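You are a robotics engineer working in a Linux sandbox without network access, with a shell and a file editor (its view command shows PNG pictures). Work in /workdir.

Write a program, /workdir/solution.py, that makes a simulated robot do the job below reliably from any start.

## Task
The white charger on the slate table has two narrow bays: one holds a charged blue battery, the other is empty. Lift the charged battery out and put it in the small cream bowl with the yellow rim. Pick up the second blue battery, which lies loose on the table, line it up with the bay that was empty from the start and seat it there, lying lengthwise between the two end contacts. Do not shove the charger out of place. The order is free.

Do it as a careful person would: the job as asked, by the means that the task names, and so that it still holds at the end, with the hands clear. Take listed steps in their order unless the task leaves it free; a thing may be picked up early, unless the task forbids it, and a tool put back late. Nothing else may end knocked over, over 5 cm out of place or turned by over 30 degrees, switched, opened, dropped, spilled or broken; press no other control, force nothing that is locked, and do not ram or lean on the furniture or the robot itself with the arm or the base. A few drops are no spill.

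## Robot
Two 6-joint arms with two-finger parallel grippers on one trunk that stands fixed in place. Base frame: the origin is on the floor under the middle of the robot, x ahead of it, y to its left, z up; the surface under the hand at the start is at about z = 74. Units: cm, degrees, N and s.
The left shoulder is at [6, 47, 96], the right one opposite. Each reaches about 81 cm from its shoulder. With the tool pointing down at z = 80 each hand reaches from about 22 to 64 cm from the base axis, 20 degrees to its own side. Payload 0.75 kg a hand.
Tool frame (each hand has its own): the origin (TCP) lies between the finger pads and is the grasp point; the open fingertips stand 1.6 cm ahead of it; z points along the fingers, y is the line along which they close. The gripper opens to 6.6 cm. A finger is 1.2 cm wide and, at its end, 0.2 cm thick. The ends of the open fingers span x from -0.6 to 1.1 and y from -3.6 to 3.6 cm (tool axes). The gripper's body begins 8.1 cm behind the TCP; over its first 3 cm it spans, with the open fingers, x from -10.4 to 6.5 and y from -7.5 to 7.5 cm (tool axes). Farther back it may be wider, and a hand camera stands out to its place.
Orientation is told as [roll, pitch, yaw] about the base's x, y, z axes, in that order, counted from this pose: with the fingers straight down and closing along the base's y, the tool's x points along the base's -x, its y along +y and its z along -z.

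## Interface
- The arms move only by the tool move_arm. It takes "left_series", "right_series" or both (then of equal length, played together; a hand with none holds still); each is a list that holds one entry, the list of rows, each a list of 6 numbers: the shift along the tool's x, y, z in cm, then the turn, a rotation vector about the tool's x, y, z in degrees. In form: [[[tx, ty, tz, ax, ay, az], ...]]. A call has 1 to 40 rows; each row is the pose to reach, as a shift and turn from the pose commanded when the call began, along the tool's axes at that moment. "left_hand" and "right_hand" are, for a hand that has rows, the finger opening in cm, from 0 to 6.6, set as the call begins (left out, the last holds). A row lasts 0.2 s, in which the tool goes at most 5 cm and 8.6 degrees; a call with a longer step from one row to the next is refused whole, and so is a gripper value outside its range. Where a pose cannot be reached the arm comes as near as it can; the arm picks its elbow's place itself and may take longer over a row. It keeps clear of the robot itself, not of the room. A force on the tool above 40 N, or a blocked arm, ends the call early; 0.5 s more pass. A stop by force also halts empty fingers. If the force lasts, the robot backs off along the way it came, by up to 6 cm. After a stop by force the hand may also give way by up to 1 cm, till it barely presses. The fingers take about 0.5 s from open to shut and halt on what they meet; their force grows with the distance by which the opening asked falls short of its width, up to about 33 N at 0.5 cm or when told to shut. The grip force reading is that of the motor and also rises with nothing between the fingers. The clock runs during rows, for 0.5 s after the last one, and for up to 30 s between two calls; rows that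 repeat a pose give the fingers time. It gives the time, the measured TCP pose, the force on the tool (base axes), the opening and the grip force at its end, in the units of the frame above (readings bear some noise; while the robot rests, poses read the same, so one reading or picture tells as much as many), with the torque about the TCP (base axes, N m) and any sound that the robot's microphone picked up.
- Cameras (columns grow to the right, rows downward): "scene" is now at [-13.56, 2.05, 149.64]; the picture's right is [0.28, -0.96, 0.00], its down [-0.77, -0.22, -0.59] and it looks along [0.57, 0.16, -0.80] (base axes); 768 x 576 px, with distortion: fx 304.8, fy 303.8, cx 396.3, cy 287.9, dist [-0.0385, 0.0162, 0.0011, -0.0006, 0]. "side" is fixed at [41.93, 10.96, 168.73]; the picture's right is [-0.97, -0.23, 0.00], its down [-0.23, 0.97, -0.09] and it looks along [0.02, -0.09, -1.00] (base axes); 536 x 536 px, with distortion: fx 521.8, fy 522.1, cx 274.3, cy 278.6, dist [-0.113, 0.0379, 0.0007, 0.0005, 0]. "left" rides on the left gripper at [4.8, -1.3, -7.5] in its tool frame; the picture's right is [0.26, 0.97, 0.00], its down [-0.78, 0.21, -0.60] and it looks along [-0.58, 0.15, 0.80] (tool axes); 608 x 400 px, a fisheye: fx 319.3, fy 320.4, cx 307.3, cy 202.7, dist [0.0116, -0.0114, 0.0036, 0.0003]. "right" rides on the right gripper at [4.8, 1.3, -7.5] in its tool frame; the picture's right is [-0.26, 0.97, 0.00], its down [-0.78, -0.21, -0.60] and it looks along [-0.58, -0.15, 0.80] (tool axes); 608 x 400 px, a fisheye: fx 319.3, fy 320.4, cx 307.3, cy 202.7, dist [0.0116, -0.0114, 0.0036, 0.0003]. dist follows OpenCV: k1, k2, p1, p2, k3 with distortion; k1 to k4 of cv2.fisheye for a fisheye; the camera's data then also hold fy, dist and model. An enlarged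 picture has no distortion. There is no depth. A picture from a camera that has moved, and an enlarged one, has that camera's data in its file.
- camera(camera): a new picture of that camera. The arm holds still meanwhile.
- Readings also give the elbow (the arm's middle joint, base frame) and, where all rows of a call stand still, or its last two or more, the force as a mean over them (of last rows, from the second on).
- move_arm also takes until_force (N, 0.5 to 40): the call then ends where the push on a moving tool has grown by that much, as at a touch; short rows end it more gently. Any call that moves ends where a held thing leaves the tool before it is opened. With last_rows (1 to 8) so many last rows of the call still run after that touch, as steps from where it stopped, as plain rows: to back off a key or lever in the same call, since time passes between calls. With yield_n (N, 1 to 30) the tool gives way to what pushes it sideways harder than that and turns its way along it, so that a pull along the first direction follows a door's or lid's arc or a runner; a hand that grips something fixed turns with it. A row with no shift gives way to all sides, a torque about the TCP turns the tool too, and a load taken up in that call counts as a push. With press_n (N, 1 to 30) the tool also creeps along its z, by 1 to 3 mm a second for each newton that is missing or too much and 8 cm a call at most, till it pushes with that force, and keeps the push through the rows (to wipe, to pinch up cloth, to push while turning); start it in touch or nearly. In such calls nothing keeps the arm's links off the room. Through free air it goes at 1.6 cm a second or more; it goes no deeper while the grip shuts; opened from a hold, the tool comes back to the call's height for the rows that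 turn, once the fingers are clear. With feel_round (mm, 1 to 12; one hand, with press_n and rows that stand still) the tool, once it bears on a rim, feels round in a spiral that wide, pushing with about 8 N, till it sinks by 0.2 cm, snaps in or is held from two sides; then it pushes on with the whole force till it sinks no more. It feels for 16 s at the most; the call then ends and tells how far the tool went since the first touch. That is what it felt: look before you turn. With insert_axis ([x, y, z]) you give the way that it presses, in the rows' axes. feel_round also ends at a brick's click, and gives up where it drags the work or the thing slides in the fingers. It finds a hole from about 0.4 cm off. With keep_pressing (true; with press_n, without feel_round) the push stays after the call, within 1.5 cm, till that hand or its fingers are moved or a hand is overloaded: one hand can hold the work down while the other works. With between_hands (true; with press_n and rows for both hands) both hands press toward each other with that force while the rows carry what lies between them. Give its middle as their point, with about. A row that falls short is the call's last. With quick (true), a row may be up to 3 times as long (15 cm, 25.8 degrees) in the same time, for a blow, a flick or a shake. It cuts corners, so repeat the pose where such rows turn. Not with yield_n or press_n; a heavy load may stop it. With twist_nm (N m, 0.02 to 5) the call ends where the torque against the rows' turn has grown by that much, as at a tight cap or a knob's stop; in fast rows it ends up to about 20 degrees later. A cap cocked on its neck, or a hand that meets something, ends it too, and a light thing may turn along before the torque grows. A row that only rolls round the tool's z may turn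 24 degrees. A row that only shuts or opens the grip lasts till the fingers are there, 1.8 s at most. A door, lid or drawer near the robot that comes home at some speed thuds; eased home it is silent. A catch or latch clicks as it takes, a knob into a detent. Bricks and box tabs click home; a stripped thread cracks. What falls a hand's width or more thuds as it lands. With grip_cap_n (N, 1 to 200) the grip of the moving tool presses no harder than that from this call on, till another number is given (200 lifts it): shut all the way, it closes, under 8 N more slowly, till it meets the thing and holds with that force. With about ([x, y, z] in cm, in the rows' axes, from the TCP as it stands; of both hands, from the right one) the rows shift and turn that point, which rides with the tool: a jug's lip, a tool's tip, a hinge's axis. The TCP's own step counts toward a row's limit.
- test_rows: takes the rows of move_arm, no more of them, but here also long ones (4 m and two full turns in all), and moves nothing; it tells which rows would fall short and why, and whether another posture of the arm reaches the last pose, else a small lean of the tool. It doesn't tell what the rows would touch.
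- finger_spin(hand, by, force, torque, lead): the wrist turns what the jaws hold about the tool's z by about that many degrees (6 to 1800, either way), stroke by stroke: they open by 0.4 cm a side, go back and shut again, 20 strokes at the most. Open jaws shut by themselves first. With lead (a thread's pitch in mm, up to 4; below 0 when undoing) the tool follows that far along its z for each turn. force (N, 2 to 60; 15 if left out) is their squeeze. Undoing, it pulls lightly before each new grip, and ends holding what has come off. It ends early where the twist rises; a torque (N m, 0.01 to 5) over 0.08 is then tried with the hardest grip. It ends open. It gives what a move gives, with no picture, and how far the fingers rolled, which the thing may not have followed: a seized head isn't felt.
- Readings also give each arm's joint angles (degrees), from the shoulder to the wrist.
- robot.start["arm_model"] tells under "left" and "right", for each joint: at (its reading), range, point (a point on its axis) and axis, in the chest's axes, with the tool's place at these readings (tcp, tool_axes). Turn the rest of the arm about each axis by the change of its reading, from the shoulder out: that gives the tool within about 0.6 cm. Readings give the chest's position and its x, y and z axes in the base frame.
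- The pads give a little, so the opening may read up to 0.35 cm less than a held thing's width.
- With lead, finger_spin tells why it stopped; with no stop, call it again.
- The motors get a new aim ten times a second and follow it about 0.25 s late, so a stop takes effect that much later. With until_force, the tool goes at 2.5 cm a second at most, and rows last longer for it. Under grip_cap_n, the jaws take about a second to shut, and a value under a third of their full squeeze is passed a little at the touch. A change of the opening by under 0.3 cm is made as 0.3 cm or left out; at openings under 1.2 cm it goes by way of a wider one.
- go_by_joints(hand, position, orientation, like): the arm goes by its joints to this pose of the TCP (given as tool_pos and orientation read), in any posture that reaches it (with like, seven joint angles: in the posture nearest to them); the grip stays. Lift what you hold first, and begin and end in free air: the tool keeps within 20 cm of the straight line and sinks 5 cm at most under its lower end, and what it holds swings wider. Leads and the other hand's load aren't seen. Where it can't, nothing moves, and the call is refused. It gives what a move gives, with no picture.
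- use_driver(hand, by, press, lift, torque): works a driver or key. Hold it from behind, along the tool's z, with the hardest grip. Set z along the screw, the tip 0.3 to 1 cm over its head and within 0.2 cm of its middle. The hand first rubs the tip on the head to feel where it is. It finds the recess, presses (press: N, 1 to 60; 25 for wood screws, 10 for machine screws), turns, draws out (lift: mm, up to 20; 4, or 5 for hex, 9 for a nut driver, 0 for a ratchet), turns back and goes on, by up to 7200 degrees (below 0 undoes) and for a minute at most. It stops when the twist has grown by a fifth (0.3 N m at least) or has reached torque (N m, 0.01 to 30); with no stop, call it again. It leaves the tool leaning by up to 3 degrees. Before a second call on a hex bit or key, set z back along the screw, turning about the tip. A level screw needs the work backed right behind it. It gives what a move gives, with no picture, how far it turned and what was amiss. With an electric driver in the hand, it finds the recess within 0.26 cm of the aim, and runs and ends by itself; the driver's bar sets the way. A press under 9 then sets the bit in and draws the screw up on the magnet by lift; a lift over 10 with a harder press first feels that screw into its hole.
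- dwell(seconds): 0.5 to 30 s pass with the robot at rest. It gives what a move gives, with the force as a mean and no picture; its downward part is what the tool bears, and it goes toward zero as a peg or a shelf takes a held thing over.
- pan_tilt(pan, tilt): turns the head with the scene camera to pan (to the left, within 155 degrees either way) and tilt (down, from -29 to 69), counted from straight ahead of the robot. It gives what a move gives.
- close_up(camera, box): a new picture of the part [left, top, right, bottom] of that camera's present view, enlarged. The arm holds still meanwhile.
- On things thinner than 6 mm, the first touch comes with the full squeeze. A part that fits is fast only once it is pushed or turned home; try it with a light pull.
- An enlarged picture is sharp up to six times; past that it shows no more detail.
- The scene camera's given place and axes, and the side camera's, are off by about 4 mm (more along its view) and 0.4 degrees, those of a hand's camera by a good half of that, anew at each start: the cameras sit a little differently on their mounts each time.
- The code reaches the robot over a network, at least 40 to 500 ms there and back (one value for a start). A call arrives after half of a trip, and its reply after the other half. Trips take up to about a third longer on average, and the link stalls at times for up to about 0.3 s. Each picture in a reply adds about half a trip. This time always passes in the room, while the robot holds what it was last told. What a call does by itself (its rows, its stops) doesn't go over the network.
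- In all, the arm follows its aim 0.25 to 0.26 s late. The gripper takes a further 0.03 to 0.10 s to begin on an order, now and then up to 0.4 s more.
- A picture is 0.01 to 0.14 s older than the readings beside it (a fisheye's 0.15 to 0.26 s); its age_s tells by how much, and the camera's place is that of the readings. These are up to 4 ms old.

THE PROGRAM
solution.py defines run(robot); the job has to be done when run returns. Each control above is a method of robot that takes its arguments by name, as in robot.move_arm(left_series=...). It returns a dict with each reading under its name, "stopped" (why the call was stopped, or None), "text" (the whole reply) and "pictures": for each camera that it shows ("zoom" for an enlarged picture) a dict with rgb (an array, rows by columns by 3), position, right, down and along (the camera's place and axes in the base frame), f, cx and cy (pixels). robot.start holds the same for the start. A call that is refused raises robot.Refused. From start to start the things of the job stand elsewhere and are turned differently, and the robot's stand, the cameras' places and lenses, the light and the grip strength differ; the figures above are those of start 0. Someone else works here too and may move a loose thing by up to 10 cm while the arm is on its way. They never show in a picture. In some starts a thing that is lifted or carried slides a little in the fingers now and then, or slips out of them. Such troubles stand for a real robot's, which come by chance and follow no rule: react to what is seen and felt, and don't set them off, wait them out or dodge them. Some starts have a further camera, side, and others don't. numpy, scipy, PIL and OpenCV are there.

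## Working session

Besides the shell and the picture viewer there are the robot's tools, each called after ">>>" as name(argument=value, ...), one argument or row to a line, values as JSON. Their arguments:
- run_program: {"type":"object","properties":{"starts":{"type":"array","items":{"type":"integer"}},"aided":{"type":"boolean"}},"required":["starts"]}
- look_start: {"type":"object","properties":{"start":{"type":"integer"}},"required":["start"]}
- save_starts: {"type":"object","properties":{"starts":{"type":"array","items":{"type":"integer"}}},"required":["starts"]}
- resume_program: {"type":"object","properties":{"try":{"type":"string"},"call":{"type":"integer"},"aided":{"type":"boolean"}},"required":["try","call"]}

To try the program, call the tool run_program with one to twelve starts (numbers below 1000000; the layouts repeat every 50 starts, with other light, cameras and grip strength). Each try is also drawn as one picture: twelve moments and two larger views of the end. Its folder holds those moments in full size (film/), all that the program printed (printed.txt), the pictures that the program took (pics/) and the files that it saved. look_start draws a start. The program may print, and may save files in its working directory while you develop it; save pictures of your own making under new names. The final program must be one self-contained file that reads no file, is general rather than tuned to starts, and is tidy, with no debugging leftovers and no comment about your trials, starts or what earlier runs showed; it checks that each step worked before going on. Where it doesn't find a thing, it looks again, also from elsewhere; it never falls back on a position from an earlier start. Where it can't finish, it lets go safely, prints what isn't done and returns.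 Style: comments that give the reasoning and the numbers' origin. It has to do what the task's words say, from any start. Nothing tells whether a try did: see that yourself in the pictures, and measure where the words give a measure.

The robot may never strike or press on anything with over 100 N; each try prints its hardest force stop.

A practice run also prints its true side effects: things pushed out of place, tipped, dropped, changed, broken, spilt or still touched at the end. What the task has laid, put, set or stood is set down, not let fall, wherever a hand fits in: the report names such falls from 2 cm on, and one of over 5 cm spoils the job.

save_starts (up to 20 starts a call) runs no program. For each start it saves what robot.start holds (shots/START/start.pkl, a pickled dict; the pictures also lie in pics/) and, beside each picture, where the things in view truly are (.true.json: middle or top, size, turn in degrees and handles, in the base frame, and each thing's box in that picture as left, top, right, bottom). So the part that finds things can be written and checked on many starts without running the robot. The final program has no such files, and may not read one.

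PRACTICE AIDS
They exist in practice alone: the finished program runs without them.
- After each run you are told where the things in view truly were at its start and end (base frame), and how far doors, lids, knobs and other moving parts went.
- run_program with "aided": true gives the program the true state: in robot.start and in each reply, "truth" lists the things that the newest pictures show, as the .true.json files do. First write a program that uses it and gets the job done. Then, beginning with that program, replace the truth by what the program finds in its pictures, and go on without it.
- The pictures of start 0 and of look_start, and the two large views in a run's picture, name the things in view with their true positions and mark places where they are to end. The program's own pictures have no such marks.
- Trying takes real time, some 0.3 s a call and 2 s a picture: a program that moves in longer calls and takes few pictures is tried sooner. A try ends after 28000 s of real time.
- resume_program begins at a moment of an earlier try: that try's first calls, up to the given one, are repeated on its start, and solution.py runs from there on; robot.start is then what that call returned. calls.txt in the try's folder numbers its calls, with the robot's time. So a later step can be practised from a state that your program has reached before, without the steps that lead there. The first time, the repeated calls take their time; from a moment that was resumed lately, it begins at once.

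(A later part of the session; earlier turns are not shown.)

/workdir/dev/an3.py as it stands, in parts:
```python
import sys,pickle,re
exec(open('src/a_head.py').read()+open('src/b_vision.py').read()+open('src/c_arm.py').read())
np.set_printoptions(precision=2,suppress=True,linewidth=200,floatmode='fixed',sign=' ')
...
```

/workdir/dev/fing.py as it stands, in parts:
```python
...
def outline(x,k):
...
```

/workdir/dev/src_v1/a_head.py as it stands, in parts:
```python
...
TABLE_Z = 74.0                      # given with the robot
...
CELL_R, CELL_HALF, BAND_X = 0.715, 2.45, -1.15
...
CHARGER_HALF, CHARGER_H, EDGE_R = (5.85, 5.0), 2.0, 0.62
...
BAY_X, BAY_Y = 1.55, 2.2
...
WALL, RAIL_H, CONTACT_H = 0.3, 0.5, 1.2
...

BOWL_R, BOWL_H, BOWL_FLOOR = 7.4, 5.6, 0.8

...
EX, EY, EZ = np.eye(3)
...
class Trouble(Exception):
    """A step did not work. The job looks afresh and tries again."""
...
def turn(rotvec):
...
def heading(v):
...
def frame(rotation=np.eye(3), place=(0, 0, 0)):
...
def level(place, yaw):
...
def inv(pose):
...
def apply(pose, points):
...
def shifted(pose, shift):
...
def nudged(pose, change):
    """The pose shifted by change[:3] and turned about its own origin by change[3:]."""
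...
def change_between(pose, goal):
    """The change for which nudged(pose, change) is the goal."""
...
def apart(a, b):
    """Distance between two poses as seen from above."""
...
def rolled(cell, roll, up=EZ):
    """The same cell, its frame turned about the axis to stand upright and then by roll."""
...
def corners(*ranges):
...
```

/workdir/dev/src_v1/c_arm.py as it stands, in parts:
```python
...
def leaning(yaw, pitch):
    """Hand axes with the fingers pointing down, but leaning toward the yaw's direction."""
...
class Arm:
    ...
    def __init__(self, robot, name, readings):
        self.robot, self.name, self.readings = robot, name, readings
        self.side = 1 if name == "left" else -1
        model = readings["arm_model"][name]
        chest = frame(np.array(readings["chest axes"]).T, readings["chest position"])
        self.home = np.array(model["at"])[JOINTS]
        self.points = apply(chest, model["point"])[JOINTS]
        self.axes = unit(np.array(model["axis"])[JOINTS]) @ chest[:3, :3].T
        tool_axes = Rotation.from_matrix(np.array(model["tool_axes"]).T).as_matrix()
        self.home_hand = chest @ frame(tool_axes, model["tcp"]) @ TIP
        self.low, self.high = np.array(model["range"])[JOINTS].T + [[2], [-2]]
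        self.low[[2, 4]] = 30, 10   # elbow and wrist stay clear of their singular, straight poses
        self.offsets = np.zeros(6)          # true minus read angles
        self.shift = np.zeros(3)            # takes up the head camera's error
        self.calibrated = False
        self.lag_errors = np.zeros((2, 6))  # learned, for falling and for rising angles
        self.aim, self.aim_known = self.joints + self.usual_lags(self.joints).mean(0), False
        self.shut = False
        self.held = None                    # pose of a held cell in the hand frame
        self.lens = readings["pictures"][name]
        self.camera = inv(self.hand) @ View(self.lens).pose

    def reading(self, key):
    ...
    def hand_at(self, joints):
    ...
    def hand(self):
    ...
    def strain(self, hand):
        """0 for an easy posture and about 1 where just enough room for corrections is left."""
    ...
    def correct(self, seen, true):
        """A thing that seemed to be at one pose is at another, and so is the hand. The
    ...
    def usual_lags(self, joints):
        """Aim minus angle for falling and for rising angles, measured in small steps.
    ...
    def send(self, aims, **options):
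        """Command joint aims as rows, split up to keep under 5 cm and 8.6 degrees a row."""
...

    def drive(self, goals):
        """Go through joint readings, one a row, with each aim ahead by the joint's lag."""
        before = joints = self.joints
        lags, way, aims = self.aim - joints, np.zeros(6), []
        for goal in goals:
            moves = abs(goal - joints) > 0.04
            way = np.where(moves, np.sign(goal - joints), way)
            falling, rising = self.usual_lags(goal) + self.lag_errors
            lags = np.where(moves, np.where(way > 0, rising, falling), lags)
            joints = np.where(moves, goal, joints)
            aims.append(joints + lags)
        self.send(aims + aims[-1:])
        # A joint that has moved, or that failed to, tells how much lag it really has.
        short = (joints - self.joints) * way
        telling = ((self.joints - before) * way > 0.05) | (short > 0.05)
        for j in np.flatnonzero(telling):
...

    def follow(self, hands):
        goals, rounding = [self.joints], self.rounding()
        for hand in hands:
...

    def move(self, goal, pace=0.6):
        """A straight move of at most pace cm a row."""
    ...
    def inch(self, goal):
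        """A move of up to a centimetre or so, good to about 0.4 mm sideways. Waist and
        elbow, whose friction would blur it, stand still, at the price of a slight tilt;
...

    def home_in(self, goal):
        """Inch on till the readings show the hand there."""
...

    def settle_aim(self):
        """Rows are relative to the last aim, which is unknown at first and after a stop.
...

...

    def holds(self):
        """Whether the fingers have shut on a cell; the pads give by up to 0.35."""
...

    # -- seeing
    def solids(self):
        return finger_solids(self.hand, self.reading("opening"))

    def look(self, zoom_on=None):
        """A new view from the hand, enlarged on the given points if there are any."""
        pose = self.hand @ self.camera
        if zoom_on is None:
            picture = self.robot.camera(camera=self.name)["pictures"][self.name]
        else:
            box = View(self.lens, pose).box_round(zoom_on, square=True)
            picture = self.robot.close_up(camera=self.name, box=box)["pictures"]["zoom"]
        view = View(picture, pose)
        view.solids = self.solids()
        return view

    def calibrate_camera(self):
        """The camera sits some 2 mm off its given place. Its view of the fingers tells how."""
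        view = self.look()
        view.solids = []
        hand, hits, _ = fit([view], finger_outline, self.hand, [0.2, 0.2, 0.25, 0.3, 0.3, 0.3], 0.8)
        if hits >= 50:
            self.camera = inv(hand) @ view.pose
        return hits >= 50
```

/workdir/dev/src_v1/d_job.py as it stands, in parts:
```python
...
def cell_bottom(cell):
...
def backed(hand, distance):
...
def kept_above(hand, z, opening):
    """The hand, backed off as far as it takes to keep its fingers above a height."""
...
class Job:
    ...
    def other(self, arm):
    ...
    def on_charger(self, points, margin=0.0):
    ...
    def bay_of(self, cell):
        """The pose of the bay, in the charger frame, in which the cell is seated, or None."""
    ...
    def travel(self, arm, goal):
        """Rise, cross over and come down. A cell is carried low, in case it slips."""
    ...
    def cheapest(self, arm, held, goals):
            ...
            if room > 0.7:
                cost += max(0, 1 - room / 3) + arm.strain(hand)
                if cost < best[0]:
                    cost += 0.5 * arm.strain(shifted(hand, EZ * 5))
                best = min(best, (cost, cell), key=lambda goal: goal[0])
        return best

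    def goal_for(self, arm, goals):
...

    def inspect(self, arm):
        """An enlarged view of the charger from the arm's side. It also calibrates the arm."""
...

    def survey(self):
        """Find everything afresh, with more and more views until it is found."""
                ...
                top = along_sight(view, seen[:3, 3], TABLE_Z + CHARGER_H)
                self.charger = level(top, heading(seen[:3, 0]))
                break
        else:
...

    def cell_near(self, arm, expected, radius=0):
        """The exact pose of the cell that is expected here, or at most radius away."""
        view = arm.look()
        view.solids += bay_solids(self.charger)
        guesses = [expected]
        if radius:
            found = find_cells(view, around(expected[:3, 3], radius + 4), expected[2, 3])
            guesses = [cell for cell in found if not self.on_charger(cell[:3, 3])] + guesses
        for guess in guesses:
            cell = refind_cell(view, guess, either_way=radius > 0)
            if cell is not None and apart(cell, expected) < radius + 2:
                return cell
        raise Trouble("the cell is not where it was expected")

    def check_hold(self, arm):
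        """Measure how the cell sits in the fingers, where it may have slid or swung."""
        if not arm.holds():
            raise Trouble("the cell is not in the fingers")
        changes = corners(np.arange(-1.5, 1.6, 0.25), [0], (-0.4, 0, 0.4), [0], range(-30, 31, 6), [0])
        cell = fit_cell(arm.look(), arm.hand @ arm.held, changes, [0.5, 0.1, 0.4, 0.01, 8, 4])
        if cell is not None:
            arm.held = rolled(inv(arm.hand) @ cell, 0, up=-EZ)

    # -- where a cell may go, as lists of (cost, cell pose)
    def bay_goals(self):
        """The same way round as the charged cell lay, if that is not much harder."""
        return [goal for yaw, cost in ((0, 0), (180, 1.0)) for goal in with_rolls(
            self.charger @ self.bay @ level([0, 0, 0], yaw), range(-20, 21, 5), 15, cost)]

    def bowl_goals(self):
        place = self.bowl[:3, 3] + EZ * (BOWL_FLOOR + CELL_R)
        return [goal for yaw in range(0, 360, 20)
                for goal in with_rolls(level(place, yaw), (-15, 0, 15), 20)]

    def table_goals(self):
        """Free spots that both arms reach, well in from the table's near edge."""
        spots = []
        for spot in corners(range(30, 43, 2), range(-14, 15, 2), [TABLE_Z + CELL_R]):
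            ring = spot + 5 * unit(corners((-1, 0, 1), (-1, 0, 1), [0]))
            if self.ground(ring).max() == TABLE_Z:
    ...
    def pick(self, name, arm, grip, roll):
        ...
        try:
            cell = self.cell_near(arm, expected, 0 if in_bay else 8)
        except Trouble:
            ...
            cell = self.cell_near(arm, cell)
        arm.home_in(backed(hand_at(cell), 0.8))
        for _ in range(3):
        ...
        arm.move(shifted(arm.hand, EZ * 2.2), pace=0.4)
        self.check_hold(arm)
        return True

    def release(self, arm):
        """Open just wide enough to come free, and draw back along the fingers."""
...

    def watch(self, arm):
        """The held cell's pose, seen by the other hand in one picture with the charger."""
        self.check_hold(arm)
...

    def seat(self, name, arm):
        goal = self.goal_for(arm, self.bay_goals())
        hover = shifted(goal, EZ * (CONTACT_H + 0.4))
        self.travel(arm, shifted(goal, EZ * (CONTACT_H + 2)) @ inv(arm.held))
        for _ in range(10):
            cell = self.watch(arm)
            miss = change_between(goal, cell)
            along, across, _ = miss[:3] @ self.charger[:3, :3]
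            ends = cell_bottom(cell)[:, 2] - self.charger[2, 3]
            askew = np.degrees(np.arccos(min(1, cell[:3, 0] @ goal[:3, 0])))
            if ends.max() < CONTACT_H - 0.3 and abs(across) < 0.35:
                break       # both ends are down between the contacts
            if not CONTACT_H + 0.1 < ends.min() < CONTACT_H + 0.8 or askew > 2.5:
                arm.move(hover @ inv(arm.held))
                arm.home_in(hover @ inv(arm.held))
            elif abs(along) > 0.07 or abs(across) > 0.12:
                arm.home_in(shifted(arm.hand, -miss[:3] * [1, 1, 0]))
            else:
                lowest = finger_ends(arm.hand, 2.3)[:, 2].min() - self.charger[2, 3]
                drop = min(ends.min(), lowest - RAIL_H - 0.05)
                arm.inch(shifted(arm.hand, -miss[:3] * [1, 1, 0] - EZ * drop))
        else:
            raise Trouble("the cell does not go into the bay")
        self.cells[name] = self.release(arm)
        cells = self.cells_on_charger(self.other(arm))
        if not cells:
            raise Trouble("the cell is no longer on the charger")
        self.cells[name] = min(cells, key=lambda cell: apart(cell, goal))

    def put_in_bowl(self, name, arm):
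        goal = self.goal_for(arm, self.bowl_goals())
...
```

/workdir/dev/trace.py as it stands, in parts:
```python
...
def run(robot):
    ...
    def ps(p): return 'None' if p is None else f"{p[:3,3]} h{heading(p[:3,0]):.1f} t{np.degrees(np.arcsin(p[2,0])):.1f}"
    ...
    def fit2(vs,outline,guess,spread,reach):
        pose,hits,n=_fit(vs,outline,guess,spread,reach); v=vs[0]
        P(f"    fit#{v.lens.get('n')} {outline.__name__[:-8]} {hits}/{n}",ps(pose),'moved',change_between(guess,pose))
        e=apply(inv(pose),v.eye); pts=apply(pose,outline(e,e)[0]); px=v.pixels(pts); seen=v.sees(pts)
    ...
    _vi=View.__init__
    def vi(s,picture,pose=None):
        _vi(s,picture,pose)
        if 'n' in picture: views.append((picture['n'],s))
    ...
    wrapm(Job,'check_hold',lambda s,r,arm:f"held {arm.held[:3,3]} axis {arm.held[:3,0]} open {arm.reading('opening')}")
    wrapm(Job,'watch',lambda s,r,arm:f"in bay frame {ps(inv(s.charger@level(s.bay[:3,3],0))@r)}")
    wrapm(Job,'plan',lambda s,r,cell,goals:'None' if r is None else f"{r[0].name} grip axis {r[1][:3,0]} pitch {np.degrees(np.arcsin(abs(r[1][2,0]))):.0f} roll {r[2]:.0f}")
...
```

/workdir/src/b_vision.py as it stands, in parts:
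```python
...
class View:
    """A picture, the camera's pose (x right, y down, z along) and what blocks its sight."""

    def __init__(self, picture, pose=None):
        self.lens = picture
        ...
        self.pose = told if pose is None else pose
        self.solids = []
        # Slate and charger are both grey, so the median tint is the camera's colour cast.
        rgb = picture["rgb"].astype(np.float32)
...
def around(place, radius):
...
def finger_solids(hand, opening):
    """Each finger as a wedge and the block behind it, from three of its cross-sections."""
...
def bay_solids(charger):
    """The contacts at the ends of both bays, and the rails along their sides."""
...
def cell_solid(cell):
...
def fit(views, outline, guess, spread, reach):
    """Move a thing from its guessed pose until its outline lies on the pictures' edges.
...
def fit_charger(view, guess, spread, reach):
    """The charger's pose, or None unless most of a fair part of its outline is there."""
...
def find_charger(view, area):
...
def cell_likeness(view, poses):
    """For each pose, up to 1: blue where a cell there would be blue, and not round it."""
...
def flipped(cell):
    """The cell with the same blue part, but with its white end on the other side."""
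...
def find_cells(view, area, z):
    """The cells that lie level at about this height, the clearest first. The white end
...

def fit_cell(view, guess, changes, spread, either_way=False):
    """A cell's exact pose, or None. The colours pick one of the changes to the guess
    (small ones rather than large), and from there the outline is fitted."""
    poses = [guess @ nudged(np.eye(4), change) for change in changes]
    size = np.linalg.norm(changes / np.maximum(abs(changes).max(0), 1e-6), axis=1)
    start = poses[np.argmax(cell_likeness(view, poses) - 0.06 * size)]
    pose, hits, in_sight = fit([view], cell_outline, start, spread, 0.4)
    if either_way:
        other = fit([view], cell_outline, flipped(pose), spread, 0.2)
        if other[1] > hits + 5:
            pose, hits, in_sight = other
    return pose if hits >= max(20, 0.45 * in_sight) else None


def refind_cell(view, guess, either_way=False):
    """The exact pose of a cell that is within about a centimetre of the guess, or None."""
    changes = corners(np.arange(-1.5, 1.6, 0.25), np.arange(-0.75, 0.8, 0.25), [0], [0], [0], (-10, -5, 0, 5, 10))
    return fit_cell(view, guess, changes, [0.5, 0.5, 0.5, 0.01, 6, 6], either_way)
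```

View /tmp/a.png

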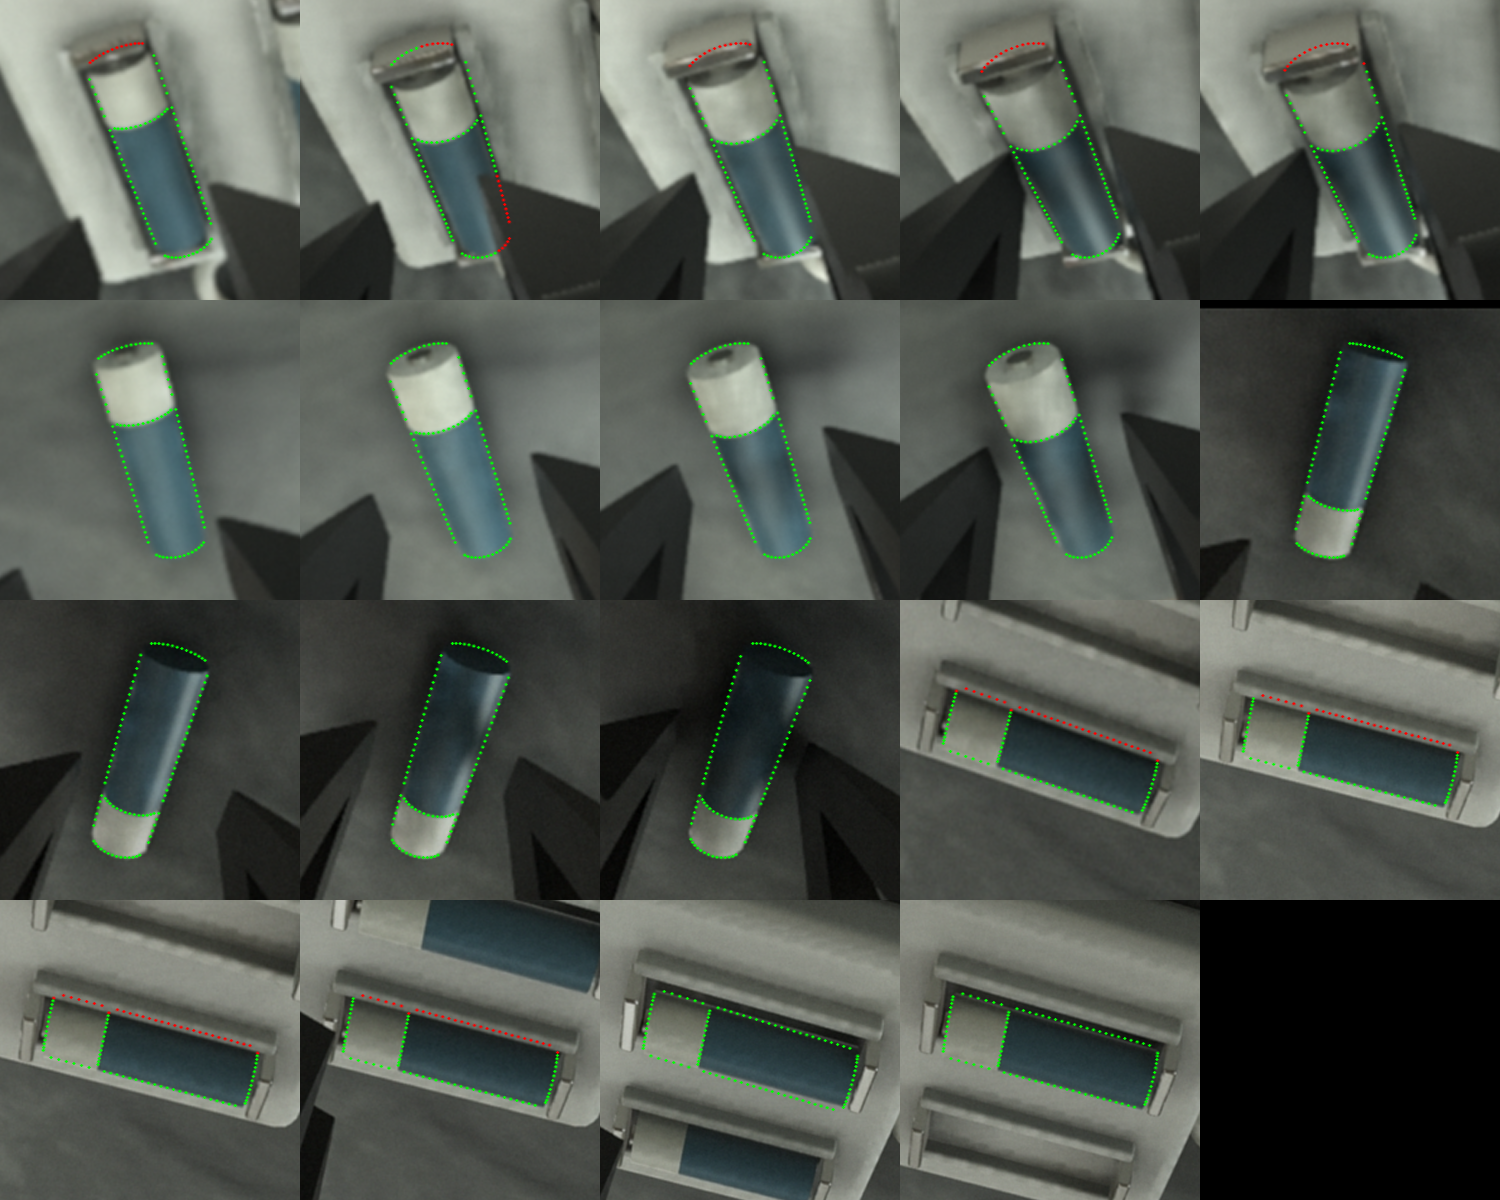

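```bash
cd /workdir && python3 - <<'E'
def sub(p,old,new):
    s=open(p).read(); assert s.count(old)==1,(p,old,s.count(old)); open(p,'w').write(s.replace(old,new))
def between(p,a,b,new):
    s=open(p).read(); i=s.index(a); j=s.index(b,i) if b else len(s); open(p,'w').write(s[:i]+new+s[j:])
A,B,C,D=('src/'+n for n in('a_head.py','b_vision.py','c_arm.py','d_job.py'))
sub(A,'7.4, 5.6, 0.8','7.4, 5.6, 0.5')
between(B,'def fit_cell',None,'''def fit_cell(view, guess, changes, spread, either_way=False):
    """A cell's exact pose, or None. The outline is fitted from the guess, and also from
    that one of the changes to it which suits the colours best."""
    poses = [guess @ nudged(np.eye(4), change) for change in changes]
    size = np.linalg.norm(changes / np.maximum(abs(changes).max(0), 1e-6), axis=1)
    starts = [guess, poses[np.argmax(cell_likeness(view, poses) - 0.06 * size)]]
    if either_way:
        starts.append(flipped(starts[1]))
    pose, hits, in_sight = max((fit([view], cell_outline, start, spread, 0.4) for start in starts),
                               key=lambda result: result[1])
    return pose if hits >= max(25, 0.5 * in_sight) else None


def refind_cell(view, guess, height_doubt, either_way=False):
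    """The exact pose of a cell that is within about a centimetre of the guess, or None."""
    changes = corners(np.arange(-1.5, 1.6, 0.25), np.arange(-0.75, 0.8, 0.25), [0],
                      [0], [0], range(-10, 11, 5))
    return fit_cell(view, guess, changes, [0.5, 0.5, height_doubt, 0.01, 6, 6], either_way)
''')
sub(C,'''        self.lag_errors = np.zeros((2, 6))  # learned, for falling and for rising angles
''','')
between(C,'    def drive','    def follow','''    def drive(self, goals):
        """Go through joint readings, one a row, with each aim ahead by the joint's lag.
        A joint that is stuck beyond its usual lag keeps half the excess, to come free."""
        joints = self.joints
        lags, aims = self.aim - joints, []
        for goal in goals:
            moves = abs(goal - joints) > 0.04
            falling, rising = self.usual_lags(goal)
            needed = np.where(goal > joints, np.maximum(rising, (rising + lags) / 2),
                              np.minimum(falling, (falling + lags) / 2))
            lags, joints = np.where(moves, needed, lags), np.where(moves, goal, joints)
            aims.append(joints + lags)
        self.send(aims + 2 * aims[-1:])     # two more rows to come to rest

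''')
sub(C,'good to about 0.4 mm sideways','good to about 0.7 mm sideways')
between(C,'    def home_in','    def settle_aim','''    def home_in(self, goal, along, across):
        """Inch on till the readings show the hand within so much of the goal, along and
        across the cell. The joints stick and slip, so this may take some tries."""
        for _ in range(6):
            miss = (self.hand[:3, 3] - goal[:3, 3]) @ turn(EZ * heading(goal[:3, 0]))
            if abs(miss[0]) < along and abs(miss[1]) < across and -0.3 < miss[2] < 0.12:
                break
            self.inch(goal)

''')
between(C,'    def solids','    def look','''    def solids(self):
        """The fingers. Their pads give, so on a cell they stand wider than they read."""
        return finger_solids(self.hand, max(self.reading("opening"), 2 * CELL_R + 0.02))

''')
sub(C,'''        view = View(picture, pose)
        view.solids = self.solids()
        return view
''','''        return View(picture, pose, self.solids())
''')
sub(B,'def __init__(self, picture, pose=None):','def __init__(self, picture, pose=None, solids=()):')
sub(B,'        self.solids = []\n','        self.solids = list(solids)\n')

sub(D,'''                cost += max(0, 1 - room / 3) + arm.strain(hand)
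''','''                cost += max(0, 1 - room / 3) + arm.strain(hand)
                if self.on_charger(cell[:3, 3]) and hand[:3, 0] @ self.charger[:3, 0] > 0:
                    cost += 4       # the camera would miss the display, its best landmark
''')
between(D,'    def inspect','    def survey','''    def solids(self):
        return self.arms[0].solids() + self.arms[1].solids() + bay_solids(self.charger)

    def take_bearings(self, arm, view, search=False):
        """Fit the charger in a hand's view. That tells where the hand truly is or, if
        this is known already and the difference is large, where the charger has gone."""
        view.solids = self.solids() + [cell_solid(a.hand @ a.held) for a in self.arms
                                       if a.held is not None]
        seen = None
        if arm.calibrated:
            seen = fit_charger(view, self.charger, [0.5, 0.5, 0.5, 2, 2, 2], 0.7)
        if seen is None and search:
            seen = find_charger(view, around(self.charger[:3, 3], 20))
        if seen is not None:
            if arm.calibrated and apart(seen, self.charger) > 1.2:
                self.charger_is_at(seen[:3, 3], heading(seen[:3, 0]))
            arm.correct(seen, self.charger)
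            arm.calibrated = True
        view.pose, view.solids = arm.hand @ arm.camera, self.solids()
        return seen is not None

    def charger_is_at(self, place, yaw):
        charger = level([*place[:2], TABLE_Z + CHARGER_H], yaw)
        for name, cell in self.cells.items():
            if cell is not None and self.on_charger(cell[:3, 3]):
                self.cells[name] = charger @ inv(self.charger) @ cell
        self.charger = charger

    def look(self, arm):
        view = arm.look()
        if self.on_charger(arm.hand[:3, 3], 1):
            self.take_bearings(arm, view)
        view.solids = self.solids()
        return view

    def inspect(self, arm):
        """An enlarged view of the charger from the arm's side, with bearings taken."""
        middle, posts = apply(self.charger, [BAY_X / 2, 0, 0]), []
        for across, off_square in itertools.product((90, -90), range(-45, 46, 15)):
            # From 30 cm and 42 degrees up, the sight passes under the other gripper's body.
            yaw = heading(self.charger[:3, 0]) + across + off_square
            rotation = leaning(yaw, 33)
            eye = middle + turn(EZ * yaw) @ [-22.3, 0, 20.1]
            post = frame(rotation, eye - rotation @ arm.camera[:3, 3])
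            posts.append((arm.strain(post) + (off_square / 20) ** 2, post))
        cost, post = min(posts, key=lambda option: option[0])
        if cost == np.inf:
            raise Trouble(f"the {arm.name} camera cannot get a view of the charger")
        if abs(change_between(arm.hand, post)).max() > 6:
            self.travel(arm, post)
        # Uncalibrated, the camera may be 6 degrees off, which is 3 cm at this distance.
        for spare in (1 if arm.calibrated else 4, 10):
            half_x, half_y = np.add(CHARGER_HALF, spare)
            box = corners((-half_x, half_x), (-half_y, half_y), (0, 3))
            view = arm.look(apply(self.charger, box))
            if self.take_bearings(arm, view, search=True):
                return view
        raise Trouble("the charger is not where it was")

    def cells_on_charger(self, arm):
        """White on white is hard to see, but a cell fits between the contacts one way only.
        The height is taken as that of a seated cell; one that lies higher seems askew."""
        view, cells = self.inspect(arm), []
        for cell in find_cells(view, around(self.charger[:3, 3], 8), self.charger[2, 3] + CELL_R):
            if self.on_charger(cell[:3, 3]):
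                cell = min(cell, flipped(cell),
                           key=lambda c: abs((inv(self.charger) @ c)[0, 3] - BAY_X))
                cells.append(refind_cell(view, cell, 0.01))
        return [cell for cell in cells if cell is not None]

''')
sub(D,'''                self.charger = level(top, heading(seen[:3, 0]))
''','''                self.charger_is_at(top, heading(seen[:3, 0]))
''')
between(D,'    def cell_near','    # -- where a cell may go','''    def cell_near(self, arm, expected, radius=0):
        """The exact pose of the cell that is expected here, or at most radius away."""
        view, guesses = self.look(arm), [expected]
        if radius:
            found = find_cells(view, around(expected[:3, 3], radius + 4), expected[2, 3])
            guesses = [cell for cell in found if not self.on_charger(cell[:3, 3])] + guesses
        # In a bay the rails blur the cell's sides, and with them its distance.
        height_doubt = 0.5 if self.bay_of(expected) is None else 0.01
        for guess in guesses:
            cell = refind_cell(view, guess, height_doubt, either_way=radius > 0)
            if cell is not None and apart(cell, expected) < radius + 2:
                return cell
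        raise Trouble("the cell is not where it was expected")

    def check_hold(self, arm):
        """Measure how the cell sits in the fingers, where it may have slid or swung."""
        if not arm.holds():
            raise Trouble("the cell is not in the fingers")
        view = self.look(arm)
        changes = corners(np.arange(-1.5, 1.6, 0.25), [0], (-0.4, 0, 0.4),
                          [0], range(-30, 31, 6), [0])
        cell = fit_cell(view, arm.hand @ arm.held, changes, [0.5, 0.1, 0.4, 0.01, 8, 2])
        if cell is not None:
            arm.note_hold(cell)
        return view

    def watch(self, arm):
        """The held cell's pose in the charger frame. Its own hand looks along it, the
        other hand across it, and both take their bearings from the charger."""
        across, along = self.inspect(self.other(arm)), self.check_hold(arm)
        across.solids = self.solids()
        cell, hits, in_sight = fit([along, across], cell_outline, arm.hand @ arm.held,
                                   [0.3, 0.2, 0.3, 0.01, 4, 2], 0.25)
        if hits < 0.45 * in_sight:
            raise Trouble("the held cell cannot be made out")
        arm.note_hold(cell)
        return inv(self.charger) @ cell

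''')
sub(C,'''    # -- seeing
''','''    def note_hold(self, cell):
        self.held = rolled(inv(self.hand) @ cell, 0, up=-EZ)

    # -- seeing
''')
sub(D,'self.cell_near(arm, expected, 0 if in_bay else 8)','self.cell_near(arm, expected, 0 if in_bay else 11)')
sub(D,'arm.home_in(backed(hand_at(cell), 0.8))','arm.home_in(backed(hand_at(cell), 0.8), 0.3, 0.1)')
sub(D,'''        arm.held = rolled(inv(arm.hand) @ cell, 0, up=-EZ)
        arm.held[1, 3] = 0
''','''        arm.note_hold(cell)
        arm.held[1, 3] = 0      # the fingers centre it
''')
between(D,'    def watch(self, arm):\n        """The held cell\'s pose, seen','    def put_in_bowl','''    def seat(self, name, arm):
        """Line the cell up just above the contacts, lower it between them and let go."""
        goal = inv(self.charger) @ self.goal_for(arm, self.bay_goals())

        def hand_for(height):
            return shifted(self.charger @ goal, EZ * height) @ inv(arm.held)

        hover = CONTACT_H + 0.4
        self.travel(arm, hand_for(hover + 1.6))
        for _ in range(8):
            cell = self.watch(arm)
            if cell[2, 3] > CELL_R + hover + 0.8 or cell[2, 3] < CELL_R + hover - 0.3 \\
                    or cell[:3, 0] @ goal[:3, 0] < np.cos(np.radians(2.5)):
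                arm.move(hand_for(hover + 0.3), pace=0.3)
            elif (abs(cell - goal)[:3, 3] < [0.08, 0.15, hover + 0.25]).all():
                arm.inch(kept_above(hand_for(0.05), self.charger[2, 3] + RAIL_H + 0.12, 1.7))
                if cell_bottom(self.watch(arm))[:, 2].max() < CONTACT_H - 0.35:
                    break       # both ends are down between the contacts
                arm.move(hand_for(hover + 0.3), pace=0.3)
            arm.home_in(hand_for(hover), 0.05, 0.1)
        else:
            raise Trouble("the cell does not go into the bay")
        self.cells[name] = self.release(arm)
        cells = self.cells_on_charger(self.other(arm))
        if not cells:
            raise Trouble("the cell is no longer on the charger")
        self.cells[name] = min(cells, key=lambda cell: apart(cell, self.cells[name]))

''')
sub(D,'''        self.check_hold(arm)
        view = arm.look()
''','''        view = self.check_hold(arm)
''')
sub(D,'((0, 0), (180, 1.0))','((0, 0), (180, 2))')
T='dev/trace.py'
sub(T,'''def vi(s,picture,pose=None):
        _vi(s,picture,pose)''','''def vi(s,picture,pose=None,solids=()):
        _vi(s,picture,pose,solids)''')
sub(T,'''f"in bay frame {ps(inv(s.charger@level(s.bay[:3,3],0))@r)}")''','''f"in bay frame {ps(inv(level(s.bay[:3,3],0))@r)} held {arm.held[:3,3]} {arm.held[:3,0]}")''')
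sub(T,"v=vs[0]","v=vs[-1]")
sub(T,'''{outline.__name__[:-8]} {hits}''','''{outline.__name__[:-8]}{'2'*(len(vs)>1)} {hits}''')
E
python3 dev/build.py dev/trace.py
```

```text
1444 lines
```

>>> run_program(
  starts=[7],
  aided=true,
)

```text
start 7: the program ran to its end; ended at 216 s after 115 calls; force stops 0; side effects: none; picture: runs/011_start7/film.png
truly, at the start (base frame, cm): rechargeable cell middle [46.2, -7.1, 76.7], turned -90.0 degrees; small mixing bowl middle [40.5, 19.8, 76.8], turned 65.0 degrees; rechargeable cell middle [36.5, -32.7, 74.7], turned 169.0 degrees; left charger bay top [46.2, -2.8, 76.0], turned -90.0 degrees; cell charger middle [44.6, -5.0, 75.6], turned -90.0 degrees; cell charger cord middle [57.6, -3.4, 77.2]; cell charger plug middle [68.0, -5.0, 76.1], turned -90.0 degrees
truly, at the end (base frame, cm): rechargeable cell middle [40.5, 19.7, 75.2], turned -89.0 degrees; small mixing bowl middle [40.5, 19.8, 76.8], turned 65.0 degrees; rechargeable cell middle [46.2, -2.8, 76.7], turned -91.0 degrees; left charger bay top [46.2, -2.8, 76.0], turned -90.0 degrees; cell charger middle [44.6, -5.0, 75.6], turned -90.0 degrees
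Looking again: the right arm was stopped: stopped in row 9 (right hand): the held thing left the tool; the commanded pose is now the measured one.
Done: the loose cell seated in the empty bay.
Done: the charged cell in the bowl.
```

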